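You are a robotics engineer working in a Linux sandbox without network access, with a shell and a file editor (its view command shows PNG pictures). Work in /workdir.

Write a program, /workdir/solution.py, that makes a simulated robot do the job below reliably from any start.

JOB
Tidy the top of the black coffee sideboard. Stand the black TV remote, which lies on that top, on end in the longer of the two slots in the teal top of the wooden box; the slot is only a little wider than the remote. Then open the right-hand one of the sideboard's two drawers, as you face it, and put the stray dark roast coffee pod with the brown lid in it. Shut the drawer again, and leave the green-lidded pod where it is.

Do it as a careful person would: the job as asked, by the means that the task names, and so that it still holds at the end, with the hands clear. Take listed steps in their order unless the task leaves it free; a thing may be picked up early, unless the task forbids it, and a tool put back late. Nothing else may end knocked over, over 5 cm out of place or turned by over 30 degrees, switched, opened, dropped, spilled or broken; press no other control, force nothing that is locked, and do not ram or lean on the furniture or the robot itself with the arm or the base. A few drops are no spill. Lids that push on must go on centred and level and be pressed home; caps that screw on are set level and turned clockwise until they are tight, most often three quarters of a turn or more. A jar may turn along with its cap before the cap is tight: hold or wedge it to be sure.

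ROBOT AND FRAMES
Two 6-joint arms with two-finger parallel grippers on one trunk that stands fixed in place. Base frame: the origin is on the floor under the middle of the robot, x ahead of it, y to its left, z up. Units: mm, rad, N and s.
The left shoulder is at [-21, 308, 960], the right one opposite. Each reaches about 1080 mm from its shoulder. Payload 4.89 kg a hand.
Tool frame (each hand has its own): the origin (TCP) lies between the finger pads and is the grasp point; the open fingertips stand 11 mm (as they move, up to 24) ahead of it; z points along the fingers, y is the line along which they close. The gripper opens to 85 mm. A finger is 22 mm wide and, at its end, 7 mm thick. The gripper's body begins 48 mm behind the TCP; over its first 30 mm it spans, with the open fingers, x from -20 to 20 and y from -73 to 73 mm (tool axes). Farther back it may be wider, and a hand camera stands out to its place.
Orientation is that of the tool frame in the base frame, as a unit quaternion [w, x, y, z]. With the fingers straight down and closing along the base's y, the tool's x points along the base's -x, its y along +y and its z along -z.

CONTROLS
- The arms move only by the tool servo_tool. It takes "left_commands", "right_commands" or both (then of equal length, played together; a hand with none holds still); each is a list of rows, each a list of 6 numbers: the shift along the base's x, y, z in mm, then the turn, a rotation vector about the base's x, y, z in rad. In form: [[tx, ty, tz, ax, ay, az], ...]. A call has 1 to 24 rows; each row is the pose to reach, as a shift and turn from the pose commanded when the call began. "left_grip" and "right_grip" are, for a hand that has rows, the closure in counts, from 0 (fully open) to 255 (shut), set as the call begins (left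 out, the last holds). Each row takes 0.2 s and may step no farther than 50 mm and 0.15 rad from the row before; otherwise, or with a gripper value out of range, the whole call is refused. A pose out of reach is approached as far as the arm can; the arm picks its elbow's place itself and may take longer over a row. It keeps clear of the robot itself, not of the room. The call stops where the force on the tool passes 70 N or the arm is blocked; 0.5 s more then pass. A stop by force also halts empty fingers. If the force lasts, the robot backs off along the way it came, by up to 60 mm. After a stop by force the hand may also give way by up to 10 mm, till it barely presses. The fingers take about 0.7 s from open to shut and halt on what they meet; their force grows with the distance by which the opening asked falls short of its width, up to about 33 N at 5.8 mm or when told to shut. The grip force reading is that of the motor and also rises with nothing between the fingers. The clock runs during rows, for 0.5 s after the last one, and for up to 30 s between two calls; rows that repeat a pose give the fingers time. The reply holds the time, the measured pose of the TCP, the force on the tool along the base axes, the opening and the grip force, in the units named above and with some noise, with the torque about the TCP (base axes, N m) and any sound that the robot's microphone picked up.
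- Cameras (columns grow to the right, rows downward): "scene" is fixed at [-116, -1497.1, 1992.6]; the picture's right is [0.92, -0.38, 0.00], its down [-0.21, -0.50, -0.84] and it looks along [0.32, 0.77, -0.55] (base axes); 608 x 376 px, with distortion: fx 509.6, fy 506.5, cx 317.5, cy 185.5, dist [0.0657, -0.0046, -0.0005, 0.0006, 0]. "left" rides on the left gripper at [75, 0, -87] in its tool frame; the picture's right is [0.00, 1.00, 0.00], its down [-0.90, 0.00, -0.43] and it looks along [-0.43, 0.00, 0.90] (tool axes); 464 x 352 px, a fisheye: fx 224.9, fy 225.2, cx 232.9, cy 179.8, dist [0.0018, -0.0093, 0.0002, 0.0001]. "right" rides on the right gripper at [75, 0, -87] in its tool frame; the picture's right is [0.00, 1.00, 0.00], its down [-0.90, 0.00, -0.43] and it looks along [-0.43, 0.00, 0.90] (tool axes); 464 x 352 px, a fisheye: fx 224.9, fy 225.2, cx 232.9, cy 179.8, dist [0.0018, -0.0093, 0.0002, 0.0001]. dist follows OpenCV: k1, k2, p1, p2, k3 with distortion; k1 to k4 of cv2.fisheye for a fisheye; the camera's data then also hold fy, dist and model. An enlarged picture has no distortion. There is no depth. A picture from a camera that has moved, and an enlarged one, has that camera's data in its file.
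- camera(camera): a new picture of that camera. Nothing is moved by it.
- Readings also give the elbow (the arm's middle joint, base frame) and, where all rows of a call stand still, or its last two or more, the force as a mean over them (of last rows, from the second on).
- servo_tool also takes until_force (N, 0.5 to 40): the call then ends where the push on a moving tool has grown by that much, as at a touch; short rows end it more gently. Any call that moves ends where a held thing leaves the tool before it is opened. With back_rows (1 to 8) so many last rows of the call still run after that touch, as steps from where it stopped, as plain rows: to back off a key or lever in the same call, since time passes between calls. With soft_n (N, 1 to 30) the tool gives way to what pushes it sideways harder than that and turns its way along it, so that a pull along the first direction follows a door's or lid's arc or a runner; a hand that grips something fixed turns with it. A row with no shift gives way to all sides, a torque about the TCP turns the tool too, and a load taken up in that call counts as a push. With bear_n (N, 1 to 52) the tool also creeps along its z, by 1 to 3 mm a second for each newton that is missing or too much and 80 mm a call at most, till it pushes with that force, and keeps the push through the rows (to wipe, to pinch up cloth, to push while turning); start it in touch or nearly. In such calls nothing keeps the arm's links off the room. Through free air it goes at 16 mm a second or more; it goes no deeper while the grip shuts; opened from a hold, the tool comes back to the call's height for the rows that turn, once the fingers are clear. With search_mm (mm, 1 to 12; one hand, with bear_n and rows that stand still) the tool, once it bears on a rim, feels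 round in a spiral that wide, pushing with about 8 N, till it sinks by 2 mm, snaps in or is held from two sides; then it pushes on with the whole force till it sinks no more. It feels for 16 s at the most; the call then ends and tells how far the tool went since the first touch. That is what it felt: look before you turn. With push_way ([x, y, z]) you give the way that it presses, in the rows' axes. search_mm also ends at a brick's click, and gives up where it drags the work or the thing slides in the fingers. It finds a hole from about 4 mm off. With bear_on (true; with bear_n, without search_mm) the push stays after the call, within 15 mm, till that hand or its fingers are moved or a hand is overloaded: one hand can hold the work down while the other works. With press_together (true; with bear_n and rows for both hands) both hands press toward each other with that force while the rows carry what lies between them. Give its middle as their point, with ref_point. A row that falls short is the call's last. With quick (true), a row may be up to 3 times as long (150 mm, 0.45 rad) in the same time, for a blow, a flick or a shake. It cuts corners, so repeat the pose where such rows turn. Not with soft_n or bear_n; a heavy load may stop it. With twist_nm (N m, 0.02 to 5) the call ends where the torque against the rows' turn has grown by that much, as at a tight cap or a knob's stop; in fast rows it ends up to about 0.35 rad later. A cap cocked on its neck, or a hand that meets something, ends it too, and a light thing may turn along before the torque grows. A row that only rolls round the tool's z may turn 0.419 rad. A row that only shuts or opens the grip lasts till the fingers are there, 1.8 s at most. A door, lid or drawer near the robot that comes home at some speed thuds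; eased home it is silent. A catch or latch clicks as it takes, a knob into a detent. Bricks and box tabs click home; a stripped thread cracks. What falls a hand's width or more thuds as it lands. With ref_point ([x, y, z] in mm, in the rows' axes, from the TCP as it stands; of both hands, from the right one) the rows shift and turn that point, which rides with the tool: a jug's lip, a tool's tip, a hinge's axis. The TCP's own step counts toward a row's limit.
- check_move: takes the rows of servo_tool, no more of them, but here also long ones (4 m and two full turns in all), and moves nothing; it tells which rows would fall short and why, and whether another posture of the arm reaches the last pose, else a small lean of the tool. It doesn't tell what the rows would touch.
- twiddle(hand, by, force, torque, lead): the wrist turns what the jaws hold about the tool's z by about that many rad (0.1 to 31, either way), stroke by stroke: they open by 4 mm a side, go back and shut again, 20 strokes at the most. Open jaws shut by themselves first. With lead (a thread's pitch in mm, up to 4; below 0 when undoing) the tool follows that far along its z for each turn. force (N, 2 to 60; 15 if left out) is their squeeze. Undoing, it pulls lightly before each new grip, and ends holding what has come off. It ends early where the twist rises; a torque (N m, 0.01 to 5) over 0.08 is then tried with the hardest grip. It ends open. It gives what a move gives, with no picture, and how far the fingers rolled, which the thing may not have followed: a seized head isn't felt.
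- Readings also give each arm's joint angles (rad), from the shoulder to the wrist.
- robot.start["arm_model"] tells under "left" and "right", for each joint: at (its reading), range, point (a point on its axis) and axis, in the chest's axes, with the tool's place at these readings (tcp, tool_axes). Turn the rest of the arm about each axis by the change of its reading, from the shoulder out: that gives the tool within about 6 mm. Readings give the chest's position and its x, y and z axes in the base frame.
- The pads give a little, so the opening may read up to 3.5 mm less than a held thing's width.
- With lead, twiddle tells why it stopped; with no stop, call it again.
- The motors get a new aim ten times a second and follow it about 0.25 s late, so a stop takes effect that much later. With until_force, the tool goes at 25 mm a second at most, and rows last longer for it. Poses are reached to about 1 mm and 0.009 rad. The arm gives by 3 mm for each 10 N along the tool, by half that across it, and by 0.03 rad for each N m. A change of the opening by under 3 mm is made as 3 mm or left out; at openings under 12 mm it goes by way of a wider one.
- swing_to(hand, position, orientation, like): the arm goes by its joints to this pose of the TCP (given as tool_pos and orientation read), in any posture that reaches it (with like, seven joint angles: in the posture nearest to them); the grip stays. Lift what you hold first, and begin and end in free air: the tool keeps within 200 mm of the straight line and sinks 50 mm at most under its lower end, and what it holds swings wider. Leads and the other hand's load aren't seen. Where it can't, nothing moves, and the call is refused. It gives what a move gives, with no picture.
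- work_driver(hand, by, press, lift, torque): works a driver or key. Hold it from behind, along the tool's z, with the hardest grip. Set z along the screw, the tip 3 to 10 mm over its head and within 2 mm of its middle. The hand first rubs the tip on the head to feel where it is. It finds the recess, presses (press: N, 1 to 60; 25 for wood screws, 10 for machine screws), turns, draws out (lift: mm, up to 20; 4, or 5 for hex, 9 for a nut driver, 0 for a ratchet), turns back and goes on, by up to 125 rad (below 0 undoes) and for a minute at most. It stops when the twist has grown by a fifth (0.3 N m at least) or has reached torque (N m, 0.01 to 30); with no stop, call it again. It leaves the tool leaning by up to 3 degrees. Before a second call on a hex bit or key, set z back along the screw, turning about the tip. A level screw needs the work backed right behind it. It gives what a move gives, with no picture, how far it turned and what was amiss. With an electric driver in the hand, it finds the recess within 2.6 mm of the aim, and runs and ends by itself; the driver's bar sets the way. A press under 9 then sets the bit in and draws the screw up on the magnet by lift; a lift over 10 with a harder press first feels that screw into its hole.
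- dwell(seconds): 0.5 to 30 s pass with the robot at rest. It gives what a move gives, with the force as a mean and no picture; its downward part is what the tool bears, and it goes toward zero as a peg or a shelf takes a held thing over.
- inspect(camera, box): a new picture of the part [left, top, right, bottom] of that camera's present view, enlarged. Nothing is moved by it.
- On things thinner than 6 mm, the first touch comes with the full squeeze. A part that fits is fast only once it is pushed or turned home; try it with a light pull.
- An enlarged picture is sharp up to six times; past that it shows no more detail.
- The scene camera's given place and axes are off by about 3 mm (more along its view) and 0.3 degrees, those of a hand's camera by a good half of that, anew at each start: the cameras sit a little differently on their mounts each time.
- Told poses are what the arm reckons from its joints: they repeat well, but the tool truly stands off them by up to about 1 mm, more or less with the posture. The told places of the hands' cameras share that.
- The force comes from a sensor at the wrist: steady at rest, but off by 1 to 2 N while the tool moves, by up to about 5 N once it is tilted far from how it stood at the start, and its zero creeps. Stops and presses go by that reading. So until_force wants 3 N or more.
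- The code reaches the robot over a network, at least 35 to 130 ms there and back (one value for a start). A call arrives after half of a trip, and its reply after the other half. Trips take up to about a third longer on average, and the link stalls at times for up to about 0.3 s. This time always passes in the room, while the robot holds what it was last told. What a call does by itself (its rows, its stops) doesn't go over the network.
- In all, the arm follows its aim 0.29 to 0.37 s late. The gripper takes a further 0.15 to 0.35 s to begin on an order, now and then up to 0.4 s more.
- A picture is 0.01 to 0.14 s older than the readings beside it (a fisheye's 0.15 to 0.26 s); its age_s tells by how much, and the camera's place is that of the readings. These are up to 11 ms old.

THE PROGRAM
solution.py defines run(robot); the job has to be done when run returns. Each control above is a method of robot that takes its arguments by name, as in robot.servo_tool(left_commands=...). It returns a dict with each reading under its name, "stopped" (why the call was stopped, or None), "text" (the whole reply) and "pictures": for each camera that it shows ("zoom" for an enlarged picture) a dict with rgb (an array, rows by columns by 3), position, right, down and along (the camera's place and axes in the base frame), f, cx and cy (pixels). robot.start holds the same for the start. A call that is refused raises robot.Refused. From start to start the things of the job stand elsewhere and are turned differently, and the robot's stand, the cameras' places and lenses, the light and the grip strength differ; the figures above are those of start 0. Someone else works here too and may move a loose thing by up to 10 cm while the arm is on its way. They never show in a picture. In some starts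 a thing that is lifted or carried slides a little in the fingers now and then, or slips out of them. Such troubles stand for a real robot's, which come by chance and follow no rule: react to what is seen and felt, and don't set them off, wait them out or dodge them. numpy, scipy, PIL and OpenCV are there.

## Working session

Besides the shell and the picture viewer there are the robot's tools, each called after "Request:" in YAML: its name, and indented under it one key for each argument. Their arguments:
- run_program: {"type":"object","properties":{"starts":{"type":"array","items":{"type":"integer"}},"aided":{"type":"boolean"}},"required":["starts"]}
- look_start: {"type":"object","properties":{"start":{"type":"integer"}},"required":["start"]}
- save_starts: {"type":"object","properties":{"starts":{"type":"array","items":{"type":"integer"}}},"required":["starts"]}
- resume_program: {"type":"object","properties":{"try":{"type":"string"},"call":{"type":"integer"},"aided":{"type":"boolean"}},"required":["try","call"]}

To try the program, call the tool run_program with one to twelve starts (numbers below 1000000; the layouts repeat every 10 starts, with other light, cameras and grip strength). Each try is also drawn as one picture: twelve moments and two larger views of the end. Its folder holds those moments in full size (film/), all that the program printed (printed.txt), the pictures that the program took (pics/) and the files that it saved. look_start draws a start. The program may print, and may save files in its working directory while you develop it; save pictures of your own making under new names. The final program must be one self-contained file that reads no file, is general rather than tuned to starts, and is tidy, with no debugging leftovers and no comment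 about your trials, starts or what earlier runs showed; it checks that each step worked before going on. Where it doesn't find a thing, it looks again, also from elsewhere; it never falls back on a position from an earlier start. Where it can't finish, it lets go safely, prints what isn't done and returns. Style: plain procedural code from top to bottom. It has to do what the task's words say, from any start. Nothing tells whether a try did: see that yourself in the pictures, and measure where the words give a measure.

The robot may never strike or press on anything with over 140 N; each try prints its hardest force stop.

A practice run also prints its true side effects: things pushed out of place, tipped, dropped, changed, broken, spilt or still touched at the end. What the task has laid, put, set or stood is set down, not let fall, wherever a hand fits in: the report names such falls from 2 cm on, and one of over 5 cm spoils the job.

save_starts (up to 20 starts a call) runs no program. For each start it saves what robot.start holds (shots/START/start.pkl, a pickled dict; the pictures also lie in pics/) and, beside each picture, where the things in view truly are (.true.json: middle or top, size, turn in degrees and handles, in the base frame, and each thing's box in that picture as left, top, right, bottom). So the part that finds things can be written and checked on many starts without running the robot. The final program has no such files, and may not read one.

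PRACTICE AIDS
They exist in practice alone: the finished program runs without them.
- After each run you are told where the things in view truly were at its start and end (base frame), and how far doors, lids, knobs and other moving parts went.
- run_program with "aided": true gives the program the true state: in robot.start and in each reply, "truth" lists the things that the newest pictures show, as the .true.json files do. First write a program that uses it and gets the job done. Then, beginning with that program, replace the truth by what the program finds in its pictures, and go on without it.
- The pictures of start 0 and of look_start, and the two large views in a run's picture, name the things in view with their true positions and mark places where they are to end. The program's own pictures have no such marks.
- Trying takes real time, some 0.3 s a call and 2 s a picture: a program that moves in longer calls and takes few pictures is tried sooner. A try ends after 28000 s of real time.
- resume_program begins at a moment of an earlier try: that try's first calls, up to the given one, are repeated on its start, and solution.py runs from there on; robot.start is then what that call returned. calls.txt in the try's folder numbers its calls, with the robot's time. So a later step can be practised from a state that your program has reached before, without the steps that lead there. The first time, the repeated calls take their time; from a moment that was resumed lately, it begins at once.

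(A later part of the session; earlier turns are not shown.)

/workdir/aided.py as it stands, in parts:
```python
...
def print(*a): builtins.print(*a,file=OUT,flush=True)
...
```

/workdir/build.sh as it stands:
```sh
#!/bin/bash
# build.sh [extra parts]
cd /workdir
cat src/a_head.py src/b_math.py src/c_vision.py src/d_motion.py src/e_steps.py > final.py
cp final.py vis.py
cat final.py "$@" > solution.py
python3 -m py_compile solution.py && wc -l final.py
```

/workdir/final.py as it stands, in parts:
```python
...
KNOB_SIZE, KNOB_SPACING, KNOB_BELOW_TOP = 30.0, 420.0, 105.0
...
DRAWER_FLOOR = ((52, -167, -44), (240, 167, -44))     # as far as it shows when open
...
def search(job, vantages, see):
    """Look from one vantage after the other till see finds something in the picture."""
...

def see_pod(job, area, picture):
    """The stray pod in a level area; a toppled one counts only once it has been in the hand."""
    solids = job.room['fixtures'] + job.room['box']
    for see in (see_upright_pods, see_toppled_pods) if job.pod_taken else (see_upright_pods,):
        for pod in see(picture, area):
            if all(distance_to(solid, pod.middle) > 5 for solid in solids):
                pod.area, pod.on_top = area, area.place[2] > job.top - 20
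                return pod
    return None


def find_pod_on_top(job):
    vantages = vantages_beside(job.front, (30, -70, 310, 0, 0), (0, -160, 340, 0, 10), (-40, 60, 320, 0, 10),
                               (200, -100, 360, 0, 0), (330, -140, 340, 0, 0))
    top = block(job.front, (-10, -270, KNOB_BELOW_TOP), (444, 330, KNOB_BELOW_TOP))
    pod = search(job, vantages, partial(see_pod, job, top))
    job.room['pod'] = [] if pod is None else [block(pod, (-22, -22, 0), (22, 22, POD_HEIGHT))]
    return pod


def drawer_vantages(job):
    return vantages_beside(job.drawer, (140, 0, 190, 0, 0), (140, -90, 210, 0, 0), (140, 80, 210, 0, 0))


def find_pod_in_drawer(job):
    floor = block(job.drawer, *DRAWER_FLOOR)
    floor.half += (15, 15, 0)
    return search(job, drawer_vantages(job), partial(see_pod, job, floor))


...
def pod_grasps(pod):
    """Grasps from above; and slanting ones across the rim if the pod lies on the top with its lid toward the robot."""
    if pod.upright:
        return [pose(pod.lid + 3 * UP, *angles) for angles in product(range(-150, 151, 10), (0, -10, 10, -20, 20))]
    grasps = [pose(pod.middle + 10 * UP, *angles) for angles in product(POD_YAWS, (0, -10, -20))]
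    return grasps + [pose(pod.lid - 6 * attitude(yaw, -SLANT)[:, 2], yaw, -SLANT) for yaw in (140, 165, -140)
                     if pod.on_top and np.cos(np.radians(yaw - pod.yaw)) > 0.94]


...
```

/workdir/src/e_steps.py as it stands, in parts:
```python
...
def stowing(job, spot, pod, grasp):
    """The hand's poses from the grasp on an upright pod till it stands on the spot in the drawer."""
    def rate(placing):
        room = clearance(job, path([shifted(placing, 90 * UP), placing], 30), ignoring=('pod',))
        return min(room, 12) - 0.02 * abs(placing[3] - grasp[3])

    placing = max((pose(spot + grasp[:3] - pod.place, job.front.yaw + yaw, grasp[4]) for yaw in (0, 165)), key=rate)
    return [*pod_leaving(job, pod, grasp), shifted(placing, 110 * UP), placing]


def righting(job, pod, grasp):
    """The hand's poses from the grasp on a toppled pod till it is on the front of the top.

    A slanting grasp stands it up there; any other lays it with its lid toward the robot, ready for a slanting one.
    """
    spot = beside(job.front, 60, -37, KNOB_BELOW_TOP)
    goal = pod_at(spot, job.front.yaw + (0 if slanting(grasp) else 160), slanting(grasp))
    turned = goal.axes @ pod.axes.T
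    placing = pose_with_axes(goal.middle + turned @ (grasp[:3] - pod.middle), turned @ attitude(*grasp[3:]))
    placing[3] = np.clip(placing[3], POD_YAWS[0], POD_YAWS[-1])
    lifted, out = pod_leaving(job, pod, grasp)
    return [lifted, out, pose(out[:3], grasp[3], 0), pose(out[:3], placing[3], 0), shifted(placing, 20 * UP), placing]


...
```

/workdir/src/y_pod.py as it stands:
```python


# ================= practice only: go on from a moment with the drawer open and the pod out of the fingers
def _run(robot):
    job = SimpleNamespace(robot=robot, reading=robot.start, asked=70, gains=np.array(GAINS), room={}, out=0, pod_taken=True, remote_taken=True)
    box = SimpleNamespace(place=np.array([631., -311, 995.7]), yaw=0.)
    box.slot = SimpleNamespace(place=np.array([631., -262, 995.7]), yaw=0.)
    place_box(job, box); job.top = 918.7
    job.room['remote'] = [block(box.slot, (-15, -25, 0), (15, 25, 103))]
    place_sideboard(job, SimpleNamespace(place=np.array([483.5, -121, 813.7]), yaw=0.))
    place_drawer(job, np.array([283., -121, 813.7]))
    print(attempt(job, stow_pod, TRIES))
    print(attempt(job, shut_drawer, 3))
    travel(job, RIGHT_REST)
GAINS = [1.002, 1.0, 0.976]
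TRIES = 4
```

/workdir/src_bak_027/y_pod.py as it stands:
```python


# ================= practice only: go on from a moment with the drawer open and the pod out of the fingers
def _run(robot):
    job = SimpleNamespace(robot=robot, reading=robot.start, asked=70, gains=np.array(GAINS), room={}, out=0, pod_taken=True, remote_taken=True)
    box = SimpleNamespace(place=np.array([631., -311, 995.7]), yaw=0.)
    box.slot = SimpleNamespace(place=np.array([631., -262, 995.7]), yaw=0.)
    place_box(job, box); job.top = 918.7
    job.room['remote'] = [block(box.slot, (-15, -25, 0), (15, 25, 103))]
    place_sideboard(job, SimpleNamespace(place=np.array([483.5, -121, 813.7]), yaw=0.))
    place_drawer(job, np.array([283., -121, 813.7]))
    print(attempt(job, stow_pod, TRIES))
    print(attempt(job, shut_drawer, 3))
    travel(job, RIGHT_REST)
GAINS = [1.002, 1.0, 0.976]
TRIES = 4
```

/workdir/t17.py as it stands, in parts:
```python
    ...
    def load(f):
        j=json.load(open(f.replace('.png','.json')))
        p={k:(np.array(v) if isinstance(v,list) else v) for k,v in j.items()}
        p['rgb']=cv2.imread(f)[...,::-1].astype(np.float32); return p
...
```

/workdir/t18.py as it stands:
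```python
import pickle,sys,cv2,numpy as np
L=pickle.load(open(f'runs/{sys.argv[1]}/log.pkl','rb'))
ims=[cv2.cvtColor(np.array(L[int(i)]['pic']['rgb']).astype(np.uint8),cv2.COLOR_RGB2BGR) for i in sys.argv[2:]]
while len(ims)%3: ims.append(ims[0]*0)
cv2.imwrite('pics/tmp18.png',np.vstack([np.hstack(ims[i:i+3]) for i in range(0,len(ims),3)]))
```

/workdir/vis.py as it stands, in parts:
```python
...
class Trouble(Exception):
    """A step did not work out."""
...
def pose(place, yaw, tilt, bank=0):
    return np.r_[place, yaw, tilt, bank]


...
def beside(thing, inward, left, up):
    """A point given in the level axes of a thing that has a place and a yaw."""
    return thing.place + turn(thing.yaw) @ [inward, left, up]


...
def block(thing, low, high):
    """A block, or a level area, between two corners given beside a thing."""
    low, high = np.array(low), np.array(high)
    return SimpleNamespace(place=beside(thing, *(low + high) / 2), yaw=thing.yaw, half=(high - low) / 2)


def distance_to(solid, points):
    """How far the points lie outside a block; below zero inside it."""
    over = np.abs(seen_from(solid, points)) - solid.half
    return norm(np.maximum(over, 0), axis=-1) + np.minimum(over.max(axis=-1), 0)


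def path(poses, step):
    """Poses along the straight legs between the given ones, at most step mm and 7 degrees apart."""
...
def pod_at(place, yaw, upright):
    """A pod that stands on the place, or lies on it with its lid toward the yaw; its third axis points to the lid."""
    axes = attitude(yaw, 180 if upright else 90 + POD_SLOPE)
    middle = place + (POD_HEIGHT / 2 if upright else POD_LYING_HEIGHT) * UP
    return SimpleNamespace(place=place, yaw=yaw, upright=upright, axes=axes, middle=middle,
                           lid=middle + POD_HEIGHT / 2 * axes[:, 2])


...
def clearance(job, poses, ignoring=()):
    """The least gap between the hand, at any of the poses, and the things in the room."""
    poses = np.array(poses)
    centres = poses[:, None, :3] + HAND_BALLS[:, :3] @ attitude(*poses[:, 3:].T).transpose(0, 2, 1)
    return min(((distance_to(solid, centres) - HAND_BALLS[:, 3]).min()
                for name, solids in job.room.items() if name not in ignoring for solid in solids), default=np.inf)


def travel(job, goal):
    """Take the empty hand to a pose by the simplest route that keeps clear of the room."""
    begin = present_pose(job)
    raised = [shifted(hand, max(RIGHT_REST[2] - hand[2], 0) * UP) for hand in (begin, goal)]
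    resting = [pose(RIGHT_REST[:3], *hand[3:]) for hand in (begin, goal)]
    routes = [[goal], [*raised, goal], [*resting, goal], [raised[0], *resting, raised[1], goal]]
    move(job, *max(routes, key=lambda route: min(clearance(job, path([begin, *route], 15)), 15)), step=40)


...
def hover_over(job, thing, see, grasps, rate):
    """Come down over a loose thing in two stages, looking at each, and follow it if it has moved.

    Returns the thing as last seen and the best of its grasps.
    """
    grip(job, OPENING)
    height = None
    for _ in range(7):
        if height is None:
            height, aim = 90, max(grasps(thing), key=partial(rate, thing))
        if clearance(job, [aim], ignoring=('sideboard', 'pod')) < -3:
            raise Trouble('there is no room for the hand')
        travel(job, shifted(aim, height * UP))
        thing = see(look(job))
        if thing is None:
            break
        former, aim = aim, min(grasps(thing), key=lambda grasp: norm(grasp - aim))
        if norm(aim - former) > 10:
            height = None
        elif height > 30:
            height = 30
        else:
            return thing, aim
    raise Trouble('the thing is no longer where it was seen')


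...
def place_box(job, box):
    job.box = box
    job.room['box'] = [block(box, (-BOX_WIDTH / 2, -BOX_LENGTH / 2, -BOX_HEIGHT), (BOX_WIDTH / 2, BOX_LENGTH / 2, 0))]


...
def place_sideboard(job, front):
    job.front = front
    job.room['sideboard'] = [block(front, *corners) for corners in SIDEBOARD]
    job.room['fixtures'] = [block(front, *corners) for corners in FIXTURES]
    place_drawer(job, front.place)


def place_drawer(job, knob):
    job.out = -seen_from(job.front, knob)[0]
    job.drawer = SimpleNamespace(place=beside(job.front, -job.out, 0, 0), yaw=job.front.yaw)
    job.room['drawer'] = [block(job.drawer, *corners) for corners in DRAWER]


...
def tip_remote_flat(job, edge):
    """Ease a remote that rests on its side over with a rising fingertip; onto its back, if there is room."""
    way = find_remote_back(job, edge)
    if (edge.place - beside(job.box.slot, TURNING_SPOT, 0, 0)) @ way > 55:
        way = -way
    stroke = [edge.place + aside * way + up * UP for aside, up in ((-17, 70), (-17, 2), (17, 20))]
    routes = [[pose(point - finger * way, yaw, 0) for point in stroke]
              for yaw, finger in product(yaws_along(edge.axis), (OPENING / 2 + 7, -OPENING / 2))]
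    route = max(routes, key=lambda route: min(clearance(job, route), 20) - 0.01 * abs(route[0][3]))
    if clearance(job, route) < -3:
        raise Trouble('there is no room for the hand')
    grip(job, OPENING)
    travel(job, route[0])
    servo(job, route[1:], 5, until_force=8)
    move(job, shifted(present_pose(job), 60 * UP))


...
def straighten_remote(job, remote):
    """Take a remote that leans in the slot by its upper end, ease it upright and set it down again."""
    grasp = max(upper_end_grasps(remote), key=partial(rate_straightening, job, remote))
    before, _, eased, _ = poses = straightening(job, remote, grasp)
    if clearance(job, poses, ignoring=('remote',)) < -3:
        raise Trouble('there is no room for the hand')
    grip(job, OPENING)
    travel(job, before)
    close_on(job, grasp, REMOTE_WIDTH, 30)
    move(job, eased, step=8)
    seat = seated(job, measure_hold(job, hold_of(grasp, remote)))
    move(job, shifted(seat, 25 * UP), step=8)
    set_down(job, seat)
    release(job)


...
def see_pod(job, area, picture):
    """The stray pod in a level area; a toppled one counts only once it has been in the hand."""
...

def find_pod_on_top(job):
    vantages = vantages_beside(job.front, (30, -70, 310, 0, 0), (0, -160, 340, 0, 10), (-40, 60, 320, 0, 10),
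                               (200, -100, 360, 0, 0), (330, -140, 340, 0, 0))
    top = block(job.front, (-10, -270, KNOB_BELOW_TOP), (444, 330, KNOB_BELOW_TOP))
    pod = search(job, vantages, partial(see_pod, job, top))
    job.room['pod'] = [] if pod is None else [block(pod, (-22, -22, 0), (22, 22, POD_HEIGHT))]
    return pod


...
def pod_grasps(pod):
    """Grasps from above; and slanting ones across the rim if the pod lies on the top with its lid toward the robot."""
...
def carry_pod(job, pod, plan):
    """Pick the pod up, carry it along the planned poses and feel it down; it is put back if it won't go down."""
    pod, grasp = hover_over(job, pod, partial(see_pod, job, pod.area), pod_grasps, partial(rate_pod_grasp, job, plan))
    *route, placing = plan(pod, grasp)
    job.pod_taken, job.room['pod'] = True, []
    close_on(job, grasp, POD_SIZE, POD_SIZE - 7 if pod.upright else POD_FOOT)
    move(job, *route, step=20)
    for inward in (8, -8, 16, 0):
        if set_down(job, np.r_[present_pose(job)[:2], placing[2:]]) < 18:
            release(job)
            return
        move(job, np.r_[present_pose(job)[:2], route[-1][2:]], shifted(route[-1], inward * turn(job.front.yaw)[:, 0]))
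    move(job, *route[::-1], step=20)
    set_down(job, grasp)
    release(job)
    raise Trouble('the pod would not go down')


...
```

```bash
cd /workdir && python3 - <<'EOF'
d=open('src/d_motion.py').read()
d=d.replace('''def travel(job, goal):''','''def check_room(job, poses, ignoring=()):
    if clearance(job, poses, ignoring) < -3:
        raise Trouble('there is no room for the hand')


def travel(job, goal):''')
d=d.replace('''        if clearance(job, [aim], ignoring=('sideboard', 'pod')) < -3:
            raise Trouble('there is no room for the hand')
''','''        check_room(job, [aim], ignoring=('sideboard', 'pod'))
''')
open('src/d_motion.py','w').write(d)
e=open('src/e_steps.py').read()
e=e.replace('''    if clearance(job, route) < -3:
        raise Trouble('there is no room for the hand')
''','''    check_room(job, route)
''')
e=e.replace('''    if clearance(job, poses, ignoring=('remote',)) < -3:
        raise Trouble('there is no room for the hand')
''','''    check_room(job, poses, ignoring=('remote',))
''')
e=e.replace('''def find_pod_on_top(job):''','''def see_pod_again(job, pod, picture):
    """The pod from close by; one in the drawer, whose front then hides part of it, stays as seen unless it has moved."""
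    now = see_pod(job, pod.area, picture)
    return pod if now is not None and not now.on_top and norm(now.place - pod.place) < 15 else now


def find_pod_on_top(job):''')
e=e.replace('''partial(see_pod, job, pod.area), pod_grasps, partial(rate_pod_grasp, job, plan))
    *route, placing = plan(pod, grasp)
''','''partial(see_pod_again, job, pod), pod_grasps, partial(rate_pod_grasp, job, plan))
    *route, placing = plan(pod, grasp)
    check_room(job, path([grasp, *route, placing], 30), ignoring=('sideboard', 'drawer', 'pod'))
''')
open('src/e_steps.py','w').write(e)
EOF
./build.sh src/z_dev.py src/y_pod.py; awk 'length>120' final.py
cat > t20.py <<'EOF'
from vis import *
from multiprocessing import Pool
def mk():
    job = SimpleNamespace(room={}, out=0, pod_taken=True)
    box = SimpleNamespace(place=np.array([631., -311, 995.7]), yaw=0.)
    box.slot = SimpleNamespace(place=np.array([631., -262, 995.7]), yaw=0.)
    place_box(job, box); job.top = 918.7
    job.room['remote'] = [block(box.slot, (-15, -25, 0), (15, 25, 103))]
    place_sideboard(job, SimpleNamespace(place=np.array([483.5, -121, 813.7]), yaw=0.))
    place_drawer(job, np.array([283., -121, 813.7]))
    return job
def one(xy):
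    job=mk()
    pod=pod_at(np.array([*xy,918.7]),0,True); pod.on_top=True
    if min(distance_to(s,pod.middle+np.array([0,0,-15])) for s in job.room['fixtures']+job.room['box'])<20: return '    .    '
    plan=partial(stowing,job,np.array([373.,-120,769.7]))
    g=max(pod_grasps(pod),key=partial(rate_pod_grasp,job,plan,pod))
    r=plan(pod,g)
    return '%4.0f/%-4.0f'%(clearance(job,[g],('sideboard','pod')),clearance(job,path([g,*r],30),('sideboard','drawer','pod')))
xs=range(520,701,20); ys=range(-300,-39,20)
with Pool(4) as P: R=P.map(one,[(x,y) for x in xs for y in ys])
print('    '+''.join('%6d   '%y for y in ys))
for i,x in enumerate(xs): print(x,''.join(R[i*len(ys):(i+1)*len(ys)]))
EOF
python3 t20.py
```

```text
1188 final.py
    """The pod from close by; one in the drawer, whose front then hides part of it, stays as seen unless it has moved."""
      -300     -280     -260     -240     -220     -200     -180     -160     -140     -120     -100      -80      -60      -40   
520   34/34    33/33    33/33    33/33    35/35    35/34    22/20    19/19    14/14    10/10     8/8      8/8      8/8      8/8   
540   15/15    22/22    22/22    22/22    17/18    24/24    21/19    15/15    10/10    -3/-3   -12/-12  -12/-12  -12/-12  -12/-12 
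560     .        .        .        .        .        .      17/17     9/9      6/7       .        .        .        .        .    
580     .        .        .        .        .        .      10/10     9/9      6/6       .        .        .        .        .    
600     .        .        .        .        .        .       2/4      8/9      6/6       .        .        .        .        .    
620     .        .        .        .        .        .      -7/-2     3/3      6/6       .        .        .        .        .    
640     .        .        .        .        .        .     -13/-6    -2/-1     5/5       .        .        .        .        .    
660     .        .        .        .        .        .     -10/-10   -7/-7     3/2       .        .        .        .        .    
680     .        .        .        .        .        .      -8/-11   -1/-7    -9/-13     .        .        .        .        .    
700     .        .        .        .        .        .     -10/-11   -1/-7    -9/-13     .        .        .        .        .    
```

```bash
cd /workdir && python3 - <<'EOF'
e=open('src/e_steps.py').read()
e=e.replace('''    """The pod from close by; one in the drawer, whose front then hides part of it, stays as seen unless it has moved."""''','''    """The pod from close by. In the drawer its front then hides part of it, so the former sight holds if it agrees."""''')
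e=e.replace("product(range(-150, 151, 10), (0, -10, 10, -20, 20))","product(range(-150, 151, 10), range(-30, 31, 10))")
open('src/e_steps.py','w').write(e)
t=open('t20.py').read()
t=t.replace("return '%4.0f/%-4.0f'%(clearance(job,[g],('sideboard','pod')),clearance(job,path([g,*r],30),('sideboard','drawer','pod')))","return ' %3.0f/%3.0f/%-4d'%(clearance(job,path([g,*r],30),('sideboard','drawer','pod')),clearance(job,path(r[1:],30),('pod',)),g[4])").replace("'    .    '","'      .      '").replace("'%6d   '","'%8d     '").replace("range(-300,-39,20)","range(-240,-39,20)")
open('t20.py','w').write(t)
EOF
./build.sh src/z_dev.py src/y_pod.py; awk 'length>120' final.py; time python3 t20.py
```

```text
1188 final.py
        -240         -220         -200         -180         -160         -140         -120         -100          -80          -60          -40     
520   33/ 10/0     35/ 10/0     34/ 10/0     20/ 10/0     19/ 10/0     14/  8/10    10/ -2/20     8/ -2/20     8/ -2/20     8/ -2/20     8/ -2/20  
540   22/  8/10    18/ 10/0     24/ 10/0     19/ 10/0     15/ 10/10    10/  1/20     8/ -9/30     0/ -9/30    -1/ -9/30     4/ -9/30     5/ -9/30  
560       .            .            .        17/ 10/0      9/ 10/10     7/ -2/20        .            .            .            .            .      
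580       .            .            .        10/ 10/0      9/ 10/10     6/  1/20        .            .            .            .            .      
600       .            .            .         4/ 10/0      9/ 10/10     6/  1/20        .            .            .            .            .      
620       .            .            .        -2/ 10/0      3/ 10/10     6/  1/20        .            .            .            .            .      
640       .            .            .        -6/ 10/0     -1/ 10/0      5/  1/20        .            .            .            .            .      
660       .            .            .       -10/ 20/-10   -7/ 10/0      2/  1/20        .            .            .            .            .      
680       .            .            .       -11/ 10/0     -7/ 10/0     -8/  4/-30       .            .            .            .            .      
700       .            .            .       -11/ 10/0     -7/ 10/0     -8/  4/-30       .            .            .            .            .      
real	0m16.376s
user	0m28.898s
sys	0m0.108s
```

```bash
cd /workdir && python3 - <<'EOF'
import glob,re,collections
rows=collections.defaultdict(list)
for d in sorted(glob.glob('runs/*_start*')):
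    try: t=open(d+'/out.txt').read()
    except Exception: continue
    if 'STEP survey' not in t: continue
    n=int(d.split('start')[1])
    hs=re.findall(r'hover_over \(\[([-\d.]+), ([-\d.]+), ([-\d.]+)\]',t)
    hs=[tuple(round(float(v)) for v in h) for h in hs]
    rem=[h for h in hs if h[0]>700][:1]; pod=[h for h in hs if h[0]<640 and h[2]<922][:1]
    box=re.findall(r'measure_box \(\[([-\d.]+), ([-\d.]+)',t)
    rows[n%10].append((d[5:8],n,[r[:2] for r in rem],[p[:2] for p in pod],sorted({(round(float(a)/5)*5,round(float(b)/5)*5) for a,b in box})))
for k in sorted(rows):
    print(k,' | '.join(f'{n}:{r[0] if r else ""}{p[0] if p else ""}' for _,n,r,p,b in rows[k]).replace(', ',','))
EOF
```

```text
0 0:(860,-320) | 10:(862,-318) | 40:(862,-320)(533,-157)
1 1:(819,-315) | 11:(821,-314) | 41:(820,-315)(550,-156)
2 2:(848,-203) | 12:(846,-203)
3 3:(831,-319) | 13:(830,-319) | 43:(830,-319)(550,-202)
4 14:(804,-232) | 44:(808,-233)
5 15:(800,-231) | 45:(798,-231)(549,-200)
6 16:(821,-242)
7 17:(807,-300) | 17: | 17:(814,-263)(526,-173) | 17:(814,-263)(527,-173) | 17:(814,-263)(527,-173) | 17:(806,-193)(527,-172)
8 18:(843,-256) | 48:(846,-254)(582,-148)
9 19:(825,-239)
```

```bash
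cd /workdir && python3 - <<'EOF'
e=open('src/e_steps.py').read()
e=e.replace('''    placing = max((pose(spot + grasp[:3] - pod.place, job.front.yaw + yaw, grasp[4]) for yaw in (0, 165)), key=rate)
''','''    tilt = np.clip(grasp[4], -20, 20)
    placing = max((pose(spot + grasp[:3] - pod.place, job.front.yaw + yaw, tilt) for yaw in (0, 165)), key=rate)
''')
open('src/e_steps.py','w').write(e)
EOF
./build.sh src/z_dev.py src/y_pod.py; python3 t20.py; grep -n "stow_pod" -A3 runs/027_start43/out.txt | head -8 | cut -c1-160;  sed -n 1,200p runs/027_start40/calls.txt | awk '$2>100 && $2<115'; grep -n "STEP stow" -B3 runs/027_start40/out.txt | head -5 | cut -c1-160
```

```text
1189 final.py
        -240         -220         -200         -180         -160         -140         -120         -100          -80          -60          -40     
520   33/ 10/0     35/ 10/0     34/ 10/0     20/ 10/0     19/ 10/0     14/  8/10    10/ -2/20     8/ -2/20     8/ -2/20     8/ -2/20     8/ -2/20  
540   22/  8/10    18/ 10/0     24/ 10/0     19/ 10/0     15/ 10/10    10/  1/20     8/ -2/30     5/ -2/30     5/ -2/30     5/ -2/30     5/ -2/30  
560       .            .            .        17/ 10/0      9/ 10/10     7/ -2/20        .            .            .            .            .      
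580       .            .            .        10/ 10/0      9/ 10/10    17/  1/30        .            .            .            .            .      
600       .            .            .         4/ 10/0      9/ 10/10     6/  1/20        .            .            .            .            .      
620       .            .            .        -2/ 10/0      3/ 10/10     6/  1/20        .            .            .            .            .      
640       .            .            .        -6/ 10/0     -1/ 10/0      5/  1/20        .            .            .            .            .      
660       .            .            .       -10/ 20/-10   -7/ 10/0      2/  1/20        .            .            .            .            .      
680       .            .            .       -11/ 10/0     -7/ 10/0     -8/ 18/-30       .            .            .            .            .      
700       .            .            .       -11/ 10/0     -7/ 10/0     -8/ 18/-30       .            .            .            .            .      
66:STEP stow_pod
67-136 look25 search<find_pod_on_top<g [514, -192, 1126, 0, 0, 0] R[629, -265, 1012]/-90/90 P[550, -200, 941]/-90/0 D202
68-      find_pod_on_top ([551.5, -202.4, 941.7], True, 0.4)
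69:139 look26 search<stow_pod<logged [422, -123, 1006, 0, 0, 0] R[629, -265, 1012]/-90/90 P[550, -200, 941]/-90/0 D202
70-      grip (70.0, 70.5, 0.2)
71-146 look27 hover_over<g<carry_pod [552, -202, 1056, -60, 0, 0] R[629, -265, 1012]/-90/90 P[550, -200, 941]/-90/0 D202
72-149 look28 hover_over<g<carry_pod [550, -202, 996, -60, 0, 0] R[629, -265, 1012]/-90/90 P[550, -200, 941]/-90/0 D202
--
67 100.1 s camera
68 102.7 s servo_tool
69 103.7 s dwell
70 103.8 s camera
71 105.8 s servo_tool
72 106.9 s dwell
73 107.0 s camera
74 107.9 s servo_tool
75 113.6 s servo_tool
76 114.7 s dwell
77 114.8 s camera
44-      grip (70.0, 69.9, 0.0)
45-100 look16 search<find_knob<g [255, -120, 908, 1, 35, 0] R[626, -261, 1012]/90/90 P[534, -159, 941]/-82/0 D201
46-      find_knob ([284.6, -119.3, 811.3], 200.9)
47:STEP stow_pod
--
```

Request:
resume_program:
  try: "027_start48"
  call: 88
  aided: true

```text
start 48: the program ran to its end; ended at 306 s after 127 calls; force stops 0; side effects: pod tipped; pod was dropped, not set down; picture: runs/031_start48/film.png
truly, at the start (base frame, mm): tv remote middle [845.0, -256.0, 928.0], turned 60.0 degrees; long sorter hole top [630.0, -261.0, 926.0], turned 90.0 degrees; coffee pod drawer middle [645.0, -120.0, 802.0], slid to 0.0 (shut 0.0, open 288.0); dark roast coffee pod middle [579.0, -150.0, 941.0], turned 95.0 degrees; brew button middle [588.0, 15.0, 1114.0], slid to -0.0 (shut 0.0, open 2.0); cup size dial middle [575.0, -72.0, 1137.0], turned to 0.0 degrees (shut 0.0, open 100.0); brewer lid middle [683.0, -30.0, 1200.0], turned to -0.0 degrees (shut 0.0, open 80.0); shape sorter middle [630.0, -310.0, 958.0], turned 90.0 degrees; pod coffee brewer middle [710.0, 32.0, 1050.0], turned -90.0 degrees;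 brewer water tank middle [765.0, 115.0, 1042.0], turned -90.0 degrees; frother button middle [570.0, 310.0, 941.0], slid to -0.0 (shut 0.0, open 2.0)
truly, at the end (base frame, mm): tv remote middle [625.0, -263.0, 1012.0], turned -90.0 degrees; long sorter hole top [630.0, -261.0, 926.0], turned 90.0 degrees; coffee pod drawer middle [645.0, -120.0, 802.0], slid to -0.0 (shut 0.0, open 288.0); dark roast coffee pod middle [567.0, -214.0, 790.0], turned -89.0 degrees; remote power button middle [615.0, -263.0, 1067.0], slid to -0.0 (shut 0.0, open 2.0); volume up button middle [615.0, -263.0, 1027.0], slid to -0.0 (shut 0.0, open 2.0); cup size dial middle [575.0, -72.0, 1137.0], turned to 0.0 degrees (shut 0.0, open 100.0); volume down button middle [615.0, -263.0, 997.0], slid to -0.0 (shut 0.0, open 2.0); brew button middle [588.0, 15.0, 1114.0], slid to -0.0 (shut 0.0, open 2.0); shape sorter middle [630.0, -310.0, 958.0], turned 90.0 degrees; frother button middle [570.0, 310.0, 941.0], slid to -0.0 (shut 0.0, open 2.0); brewer lid middle [683.0, -30.0, 1200.0], turned to -0.0 degrees (shut 0.0, open 80.0); milk frother base middle [630.0, 310.0, 943.0], turned -90.0 degrees; brewer water tank middle [765.0, 115.0, 1042.0], turned -90.0 degrees; decaf coffee pod middle [570.0, 470.0, 941.0], turned -90.0 degrees; pod coffee brewer middle [710.0, 32.0, 1050.0], turned -90.0 degrees
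truly, parts that move: coffee pod drawer slides from 0 (shut) to 288 (open) mm: 0 at the start, 0 to 198.4 on the way, -0 at the end; brew button slides from 0 (shut) to 2 (open) mm: -0 at the start, -0 to -0 on the way, -0 at the end; cup size dial turns from 0 (shut) to 100 (open) degrees: 0 at the start, 0 to 0 on the way, 0 at the end; brewer lid turns from 0 (shut) to 80 (open) degrees: -0 at the start, -0 to -0 on the way, -0 at the end; frother button slides from 0 (shut) to 2 (open) mm: -0 at the start, -0 to -0 on the way, -0 at the end; remote power button slides from 0 (shut) to 2 (open) mm: -0 at the start, -0 to -0 on the way, -0 at the end; volume up button slides from 0 (shut) to 2 (open) mm: -0 at the start, -0 to -0 on the way, -0 at the end; volume down button slides from 0 (shut) to 2 (open) mm: -0 at the start, -0 to -0 on the way, -0 at the end
166 stow_pod there is no room for the hand
201 stow_pod there is no room for the hand
236 stow_pod there is no room for the hand
270 stow_pod there is no room for the hand
there is no room for the hand
None
```

```bash
cd /workdir && cut -c1-200 runs/031_start48/out.txt | grep -v "servo set_down\|grip (70" | head -18; cat > t21.py <<'EOF'
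import re
src=open('t20.py').read().split('def one')[0]; exec(src)
job=mk()
for yaw in (-7,20,45,90,135,180,225,270):
  for xy in ((369.5,-215.6),(372,-100)):
    pod=pod_at(np.array([*xy,769.7]),yaw,False); pod.on_top=False
    plan=partial(righting,job)
    gs=sorted(pod_grasps(pod),key=partial(rate_pod_grasp,job,plan,pod),reverse=True)
    for g in gs[:1]:
        r=plan(pod,g)
        print(yaw,xy,np.round(g[3:]),np.round(r[-1]),'aim %.0f route %.0f full %.0f'%(clearance(job,[g],('sideboard','pod')),clearance(job,path([g,*r],30),('sideboard','drawer','pod')),clearance(job,path(r[1:],30),('pod',))), {k:round(clearance(job,path(r[1:],30),[n for n in job.room if n!=k])) for k in ('box','fixtures','remote','sideboard')})
EOF
python3 t21.py
```

```text
      place_sideboard ([483.5, -121.0, 813.7], 0.0)
STEP stow_pod
136 look0 search<find_pod_in_drawer<g [424, -121, 1004, 0, 0, 0] R[625, -263, 1012]/-90/90 P[368, -214, 790]/-89/80 D198
      find_pod_in_drawer ([369.1, -215.2, 789.7], False, -7.3)
139 look1 search<find_pod_on_top<g [513, -191, 1124, 0, 0, 0] R[625, -263, 1012]/-90/90 P[368, -214, 790]/-89/80 D198
142 look2 search<find_pod_on_top<g [484, -281, 1153, 0, 10, 0] R[625, -263, 1012]/-90/90 P[368, -214, 790]/-89/80 D198
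145 look3 search<find_pod_on_top<g [443, -61, 1134, 0, 10, 0] R[625, -263, 1012]/-90/90 P[368, -214, 790]/-89/80 D198
151 look4 search<find_pod_on_top<g [684, -222, 1174, 0, 0, 0] R[625, -263, 1012]/-90/90 P[368, -214, 790]/-89/80 D198
155 look5 search<find_pod_on_top<g [813, -260, 1154, 0, 0, 0] R[625, -263, 1012]/-90/90 P[368, -214, 790]/-89/80 D198
      find_pod_on_top None
163 look6 hover_over<g<carry_pod [368, -215, 890, 0, -10, 0] R[625, -263, 1012]/-90/90 P[368, -214, 790]/-89/80 D198
166 look7 hover_over<g<carry_pod [369, -216, 830, 0, -10, 0] R[625, -263, 1012]/-90/90 P[368, -214, 790]/-89/80 D198
      hover_over ([369.1, -215.2, 769.7], [369.1, -215.2, 799.7, 0.0, -10.0, 0.0], 'clear', 3.8)
TROUBLE Trouble('there is no room for the hand')
STEP stow_pod
173 look8 search<find_pod_in_drawer<g [423, -120, 1004, 0, 0, 0] R[625, -263, 1012]/-90/90 P[368, -214, 790]/-89/80 D198
      find_pod_in_drawer ([369.4, -215.0, 789.7], False, -6.9)
176 look9 search<find_pod_on_top<g [514, -191, 1124, 0, 0, 0] R[625, -263, 1012]/-90/90 P[368, -214, 790]/-89/80 D198
-7 (369.5, -215.6) [  0. -10.   0.] [ 544. -158.  949.  165.  -10.   -0.] aim 3 route -5 full -5 {'box': 32, 'fixtures': -5, 'remote': 38, 'sideboard': 13}
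-7 (372, -100) [  0. -20.   0.] [ 544. -158.  949.  165.  -20.   -0.] aim 9 route 9 full 9 {'box': 30, 'fixtures': 9, 'remote': 49, 'sideboard': 12}
20 (369.5, -215.6) [ 15. -20.   0.] [ 544. -158.  949.  155.  -20.   -0.] aim 3 route -0 full -0 {'box': 37, 'fixtures': 0, 'remote': 44, 'sideboard': 12}
20 (372, -100) [ 15. -10.   0.] [ 544. -158.  949.  155.  -10.   -0.] aim 5 route -7 full -7 {'box': 38, 'fixtures': -7, 'remote': 29, 'sideboard': 13}
45 (369.5, -215.6) [ 15. -10.   0.] [ 544. -158.  949.  130.  -10.   -0.] aim 5 route -4 full -4 {'box': 38, 'fixtures': -4, 'remote': 19, 'sideboard': 13}
45 (372, -100) [ 15. -10.   0.] [ 544. -158.  949.  130.  -10.   -0.] aim 5 route -6 full -6 {'box': 38, 'fixtures': -6, 'remote': 19, 'sideboard': 13}
90 (369.5, -215.6) [0. 0. 0.] [ 544. -158.  949.   70.    0.   -0.] aim -0 route -9 full -9 {'box': 9, 'fixtures': -9, 'remote': 44, 'sideboard': 14}
90 (372, -100) [0. 0. 0.] [ 544. -158.  949.   70.    0.   -0.] aim -2 route -9 full -9 {'box': 15, 'fixtures': -9, 'remote': 44, 'sideboard': 14}
135 (369.5, -215.6) [-15. -10.   0.] [ 544. -158.  949.   10.  -10.   -0.] aim 1 route -4 full -4 {'box': -4, 'fixtures': -4, 'remote': 35, 'sideboard': 13}
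135 (372, -100) [-15. -10.   0.] [ 544. -158.  949.   10.  -10.   -0.] aim 5 route -9 full -9 {'box': -4, 'fixtures': -9, 'remote': 35, 'sideboard': 13}
180 (369.5, -215.6) [0. 0. 0.] [ 544. -158.  949.  -20.    0.    0.] aim -0 route -7 full -7 {'box': 30, 'fixtures': -7, 'remote': 50, 'sideboard': 14}
180 (372, -100) [  0. -20.   0.] [ 544. -158.  949.  -20.  -20.    0.] aim 9 route -4 full -4 {'box': 10, 'fixtures': -4, 'remote': 19, 'sideboard': 12}
225 (369.5, -215.6) [ 15. -10.   0.] [ 544. -158.  949.  -50.  -10.    0.] aim 5 route 10 full 10 {'box': 16, 'fixtures': 10, 'remote': 25, 'sideboard': 13}
225 (372, -100) [  0. -20.   0.] [ 544. -158.  949.  -65.  -20.    0.] aim 9 route 4 full 4 {'box': 4, 'fixtures': 7, 'remote': 11, 'sideboard': 12}
270 (369.5, -215.6) [-15. -20.   0.] [ 544. -158.  949. -125.  -20.    0.] aim -1 route -9 full -9 {'box': -9, 'fixtures': -9, 'remote': 35, 'sideboard': 12}
270 (372, -100) [165.   0.   0.] [ 544. -158.  949.   55.    0.   -0.] aim -7 route -6 full -6 {'box': 3, 'fixtures': -6, 'remote': 37, 'sideboard': 14}
```

```bash
cd /workdir && cat > t22.py <<'EOF'
src=open('t20.py').read().split('def one')[0]; exec(src)
import vis,inspect
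code=inspect.getsource(vis.righting)
def one(s):
    ns=dict(vars(vis)); exec(code.replace('60, -37','%d, %d'%s),ns)
    job=mk(); plan=partial(ns['righting'],job); out=[]
    for yaw in range(-7,350,45):
        for xy,z in (((370,-215.6),769.7),((372,-100),769.7),((535,-160),918.7)):
            pod=pod_at(np.array([*xy,z]),yaw,False); pod.on_top=z>900
            g=max(pod_grasps(pod),key=partial(rate_pod_grasp,job,plan,pod)); r=plan(pod,g)
            out.append(min(clearance(job,[g],('sideboard','pod'))+3,clearance(job,path([g,*r],30),('sideboard','drawer','pod'))))
    pod=pod_at(beside(job.front,*s,105),160,False); pod.on_top=True
    g=max(pod_grasps(pod),key=partial(rate_pod_grasp,job,plan,pod)); r=plan(pod,g)
    return s,np.round(np.sort(out)[:8]),round(np.mean(out),1),g[3:],round(clearance(job,path([g,*r],30),('sideboard','drawer','pod')))
with Pool(4) as P:
    for r in P.map(one,[(a,b) for a in (48,54) for b in (-37,-48,-60,-72)]): print(*r)
EOF
python3 t22.py
```

```text
(48, -37) [-8. -6. -6. -5. -5. -5. -4. -4.] 2.9 [165. -40.   0.] 33
(48, -48) [-5. -4. -3. -3. -2. -2. -2. -1.] 5.0 [165. -40.   0.] 30
(48, -60) [-5. -4. -3. -2. -2. -1.  1.  3.] 6.8 [165. -40.   0.] 30
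(48, -72) [-6. -6. -5. -4. -3. -1.  0.  1.] 6.4 [165. -40.   0.] 30
(54, -37) [-12.  -7.  -7.  -7.  -6.  -6.  -5.  -5.] 1.0 [165. -40.   0.] 27
(54, -48) [-12.  -9.  -9.  -6.  -6.  -4.  -3.  -2.] 2.6 [165. -40.   0.] 25
(54, -60) [-14. -10.  -7.  -4.  -4.  -2.  -2.  -2.] 4.5 [165. -40.   0.] 24
(54, -72) [-14. -10.  -7.  -6.  -6.  -4.  -4.  -1.] 4.7 [165. -40.   0.] 24
```

```bash
cd /workdir && sed -i 's/spot = beside(job.front, 60, -37, KNOB_BELOW_TOP)/spot = beside(job.front, 50, -60, KNOB_BELOW_TOP)/' src/e_steps.py && ./build.sh src/z_dev.py src/y_pod.py
```

```text
1189 final.py
```

Request:
resume_program:
  try: "027_start48"
  call: 88
  aided: true

```text
start 48: the program ran to its end; ended at 345 s after 158 calls; force stops 0; side effects: pod tipped; picture: runs/032_start48/film.png
truly, at the start (base frame, mm): tv remote middle [845.0, -256.0, 928.0], turned 60.0 degrees; long sorter hole top [630.0, -261.0, 926.0], turned 90.0 degrees; coffee pod drawer middle [645.0, -120.0, 802.0], slid to 0.0 (shut 0.0, open 288.0); dark roast coffee pod middle [579.0, -150.0, 941.0], turned 95.0 degrees; brew button middle [588.0, 15.0, 1114.0], slid to -0.0 (shut 0.0, open 2.0); cup size dial middle [575.0, -72.0, 1137.0], turned to 0.0 degrees (shut 0.0, open 100.0); brewer lid middle [683.0, -30.0, 1200.0], turned to -0.0 degrees (shut 0.0, open 80.0); shape sorter middle [630.0, -310.0, 958.0], turned 90.0 degrees; pod coffee brewer middle [710.0, 32.0, 1050.0], turned -90.0 degrees; brewer water tank middle [765.0, 115.0, 1042.0], turned -90.0 degrees; frother button middle [570.0, 310.0, 941.0], slid to -0.0 (shut 0.0, open 2.0)
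truly, at the end (base frame, mm): tv remote middle [625.0, -263.0, 1012.0], turned -90.0 degrees; long sorter hole top [630.0, -261.0, 926.0], turned 90.0 degrees; coffee pod drawer middle [645.0, -120.0, 802.0], slid to -0.0 (shut 0.0, open 288.0); dark roast coffee pod middle [535.0, -182.0, 939.0], turned 75.0 degrees; remote power button middle [615.0, -263.0, 1067.0], slid to -0.0 (shut 0.0, open 2.0); volume up button middle [615.0, -263.0, 1027.0], slid to -0.0 (shut 0.0, open 2.0); cup size dial middle [575.0, -72.0, 1137.0], turned to 0.0 degrees (shut 0.0, open 100.0); volume down button middle [615.0, -263.0, 997.0], slid to -0.0 (shut 0.0, open 2.0); brew button middle [588.0, 15.0, 1114.0], slid to -0.0 (shut 0.0, open 2.0); shape sorter middle [630.0, -310.0, 958.0], turned 90.0 degrees; frother button middle [570.0, 310.0, 941.0], slid to -0.0 (shut 0.0, open 2.0); brewer lid middle [683.0, -30.0, 1200.0], turned to -0.0 degrees (shut 0.0, open 80.0); milk frother base middle [630.0, 310.0, 943.0], turned -90.0 degrees; brewer water tank middle [765.0, 115.0, 1042.0], turned -90.0 degrees; decaf coffee pod middle [570.0, 470.0, 941.0], turned -90.0 degrees; pod coffee brewer middle [710.0, 32.0, 1050.0], turned -90.0 degrees
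truly, parts that move: coffee pod drawer slides from 0 (shut) to 288 (open) mm: 0 at the start, 0 to 198.4 on the way, -0 at the end; brew button slides from 0 (shut) to 2 (open) mm: -0 at the start, -0 to -0 on the way, -0 at the end; cup size dial turns from 0 (shut) to 100 (open) degrees: 0 at the start, 0 to 0 on the way, 0 at the end; brewer lid turns from 0 (shut) to 80 (open) degrees: -0 at the start, -0 to -0 on the way, -0 at the end; frother button slides from 0 (shut) to 2 (open) mm: -0 at the start, -0 to -0 on the way, -0 at the end; remote power button slides from 0 (shut) to 2 (open) mm: -0 at the start, -0 to -0 on the way, -0 at the end; volume up button slides from 0 (shut) to 2 (open) mm: -0 at the start, -0 to -0 on the way, -0 at the end; volume down button slides from 0 (shut) to 2 (open) mm: -0 at the start, -0 to -0 on the way, -0 at the end
219 stow_pod the fingers did not close on the thing
249 stow_pod the fingers did not close on the thing
279 stow_pod the fingers did not close on the thing
308 stow_pod the fingers did not close on the thing
the fingers did not close on the thing
None
```

```bash
cd /workdir && cut -c1-200 runs/032_start48/out.txt | grep -v "servo set_down\|grip (70\|find_pod_in_drawer<" | sed -n 8,45p; python3 t18.py 032_start48 11 12 13 17 18 19
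```

```text
153 look5 search<find_pod_on_top<g [814, -261, 1154, 0, 0, 0] R[625, -263, 1012]/-90/90 P[368, -214, 790]/-89/80 D198
      find_pod_on_top None
160 look6 hover_over<g<carry_pod [369, -216, 890, 0, -10, 0] R[625, -263, 1012]/-90/90 P[368, -214, 790]/-89/80 D198
163 look7 hover_over<g<carry_pod [369, -215, 830, 0, -10, 0] R[625, -263, 1012]/-90/90 P[368, -214, 790]/-89/80 D198
      hover_over ([369.1, -215.2, 769.7], [369.1, -215.2, 799.7, 0.0, -10.0, 0.0], 'clear', 3.8)
165   servo close_on {'until_force': 8} off [0.7, 0.0, -0.3, -0.1, 0.0, -0.2] F [0.0, 0.0, 0.3] w 70.0  []
      grip (36.0, 45.1, 26.7)
      set_down -0.3
      find_pod_in_drawer None
206 look11 search<find_pod_on_top<g [514, -191, 1123, 0, 0, 0] R[625, -263, 1012]/-90/90 P[535, -182, 939]/75/80 D198
      find_pod_on_top ([494.8, -176.1, 939.7], True, 0.0)
209 look12 search<find_free_spot<stow_pod [424, -121, 1004, 0, 0, 0] R[625, -263, 1012]/-90/90 P[535, -182, 939]/75/80 D198
213 look13 hover_over<g<carry_pod [495, -176, 1054, 0, -10, 0] R[625, -263, 1012]/-90/90 P[535, -182, 939]/75/80 D198
216 look14 hover_over<g<carry_pod [494, -176, 994, 0, -10, 0] R[625, -263, 1012]/-90/90 P[535, -182, 939]/75/80 D198
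      hover_over ([494.6, -178.2, 918.7], [494.6, -178.2, 963.7, 0.0, -10.0, 0.0], 'clear', 28.2)
218   servo close_on {'until_force': 8} off [-0.0, -0.3, -0.4, 0.0, -0.1, -0.3] F [0.1, -0.1, 0.3] w 70.3  []
      grip (42.0, 42.3, 0.1)
TROUBLE Trouble('the fingers did not close on the thing')
STEP stow_pod
      find_pod_in_drawer None
236 look18 search<find_pod_on_top<g [513, -191, 1123, 0, 0, 0] R[625, -263, 1012]/-90/90 P[535, -182, 939]/75/80 D198
      find_pod_on_top ([494.9, -175.6, 939.7], True, 0.0)
239 look19 search<find_free_spot<stow_pod [424, -122, 1004, 0, 0, 0] R[625, -263, 1012]/-90/90 P[535, -182, 939]/75/80 D198
243 look20 hover_over<g<carry_pod [494, -175, 1054, 0, -10, 0] R[625, -263, 1012]/-90/90 P[535, -182, 939]/75/80 D198
245 look21 hover_over<g<carry_pod [495, -176, 993, 0, -10, 0] R[625, -263, 1012]/-90/90 P[535, -182, 939]/75/80 D198
      hover_over ([494.4, -177.5, 918.7], [494.4, -177.5, 963.7, 0.0, -10.0, 0.0], 'clear', 27.7)
247   servo close_on {'until_force': 8} off [0.1, 0.0, 0.2, 0.1, 0.1, 0.4] F [0.5, -0.1, 0.2] w 70.3  []
      grip (42.0, 42.3, 0.0)
TROUBLE Trouble('the fingers did not close on the thing')
STEP stow_pod
      find_pod_in_drawer None
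265 look25 search<find_pod_on_top<g [514, -191, 1124, 0, 0, 0] R[625, -263, 1012]/-90/90 P[535, -182, 939]/75/80 D198
      find_pod_on_top ([495.4, -178.9, 939.7], True, 0.0)
268 look26 search<find_free_spot<stow_pod [423, -121, 1004, 0, 0, 0] R[625, -263, 1012]/-90/90 P[535, -182, 939]/75/80 D198
273 look27 hover_over<g<carry_pod [495, -179, 1054, 0, -10, 0] R[625, -263, 1012]/-90/90 P[535, -182, 939]/75/80 D198
275 look28 hover_over<g<carry_pod [495, -176, 994, 0, -10, 0] R[625, -263, 1012]/-90/90 P[535, -182, 939]/75/80 D198
      hover_over ([494.9, -176.6, 918.7], [494.9, -176.6, 963.7, 0.0, -10.0, 0.0], 'clear', 26.6)
277   servo close_on {'until_force': 8} off [-0.2, -0.0, -0.4, 0.2, -0.1, 0.2] F [0.3, -0.6, 0.4] w 70.3  []
```

View /workdir/pics/tmp18.png

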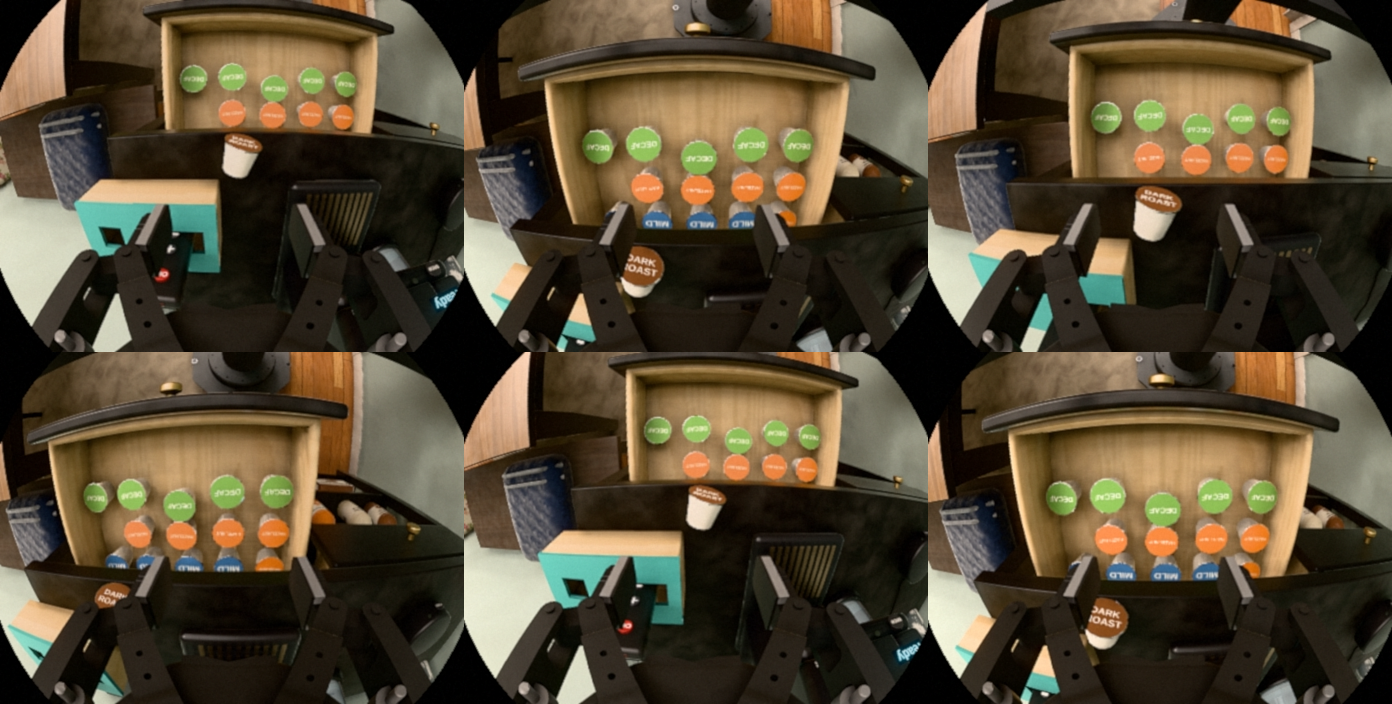

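```bash
cd /workdir && python3 - <<'EOF'
e=open('src/e_steps.py').read()
a=e.index("def see_pod(job"); b=e.index("def see_pod_again")
e=e[:a]+'''def see_pod(job, area, picture):
    """The stray pod on a level area; a toppled one counts only once it has been in the hand."""
    wider = SimpleNamespace(place=area.place, yaw=area.yaw, half=area.half + (30, 30, 0))
    solids = job.room['fixtures'] + job.room['box']
    for see in (see_upright_pods, see_toppled_pods) if job.pod_taken else (see_upright_pods,):
        for pod in see(picture, wider):
            if distance_to(area, pod.place) < 1 and all(distance_to(solid, pod.middle) > 5 for solid in solids):
                pod.area, pod.on_top = area, area.place[2] > job.top - 20
                return pod
    return None


'''+e[b:]
e=e.replace("top = block(job.front, (-10, -270, KNOB_BELOW_TOP), (444, 330, KNOB_BELOW_TOP))","top = block(job.front, (22, -260, KNOB_BELOW_TOP), (420, 300, KNOB_BELOW_TOP))")
e=e.replace('''    floor = block(job.drawer, *DRAWER_FLOOR)
    floor.half += (15, 15, 0)
    return search(job, drawer_vantages(job), partial(see_pod, job, floor))
''','''    return search(job, drawer_vantages(job), partial(see_pod, job, block(job.drawer, *DRAWER_FLOOR)))
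''')
open('src/e_steps.py','w').write(e)
EOF
./build.sh src/z_dev.py src/y_pod.py; awk 'length>120' final.py
cat > t23.py <<'EOF'
# see_pod on every logged picture that is meant to find the pod, against the truth
import pickle,glob
src=open('t20.py').read().split('def one')[0]; exec(src)
def one(d):
    out=[]
    try: L=pickle.load(open(d+'/log.pkl','rb'))
    except Exception: return out
    seen=set()
    for i,l in enumerate(L):
        if not ('pod' in l['tag']): continue
        T=[t for t in l['truth'] if t['name']=='dark roast coffee pod']; D=[t['now'] for t in l['truth'] if t['name']=='coffee pod drawer']
        if not T: continue
        c=np.array(T[0]['centre'],float); up=T[0]['tilt']<20
        key=(tuple(np.round(np.array(l['pic']['position'])/10)),tuple(np.round(c/5)))
        if key in seen: continue
        seen.add(key)
        job=mk(); place_drawer(job,np.array([483.5-(D[0] if D else 200),-121,813.7]))
        p={**l['pic'],'rgb':np.array(l['pic']['rgb'],np.float32)}
        top=block(job.front,(22,-260,105),(420,300,105)); fl=block(job.drawer,*DRAWER_FLOOR)
        area=fl if 'in_drawer' in l['tag'] or ('hover' in l['tag'] and c[2]<850) else top
        pod=see_pod(job,area,p)
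        there=(c[2]<850)==(area is fl)
        if pod is None: r='miss' if there else 'ok'
        else: r='ok' if there and norm((pod.middle-c)[:2])<12 and pod.upright==up else 'WRONG %s %s'%(np.round(pod.middle),pod.upright)
        out.append((r,d[5:],i,l['tag'][:26],c.astype(int).tolist(),up))
    return out
with Pool(4) as P: R=sum(P.map(one,sorted(glob.glob('runs/02[4-9]_*')+glob.glob('runs/03*_*'))),[])
print(sum(r[0]=='ok' for r in R),'ok of',len(R))
for r in R:
    if r[0]!='ok': print(*r)
EOF
python3 t23.py
```

```text
1188 final.py
138 ok of 146
WRONG [ 402. -171.  790.] False 027_start40 21 search<find_pod_in_drawer< [536, -76, 790] False
miss 027_start43 26 search<stow_pod<logged [550, -200, 941] True
WRONG [387. -45. 790.] False 027_start44 21 search<find_pod_in_drawer< [390, -120, 790] False
miss 027_start45 18 search<stow_pod<logged [550, -200, 941] True
WRONG [ 478. -160.  790.] False 027_start45 26 hover_over<g<carry_pod [506, -258, 790] False
WRONG [ 482. -161.  790.] False 027_start45 27 hover_over<g<carry_pod [506, -258, 790] False
miss 027_start48 18 search<stow_pod<logged [579, -150, 941] True
WRONG [ 380. -211.  790.] False 031_start48 23 hover_over<g<carry_pod [368, -214, 790] False
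```

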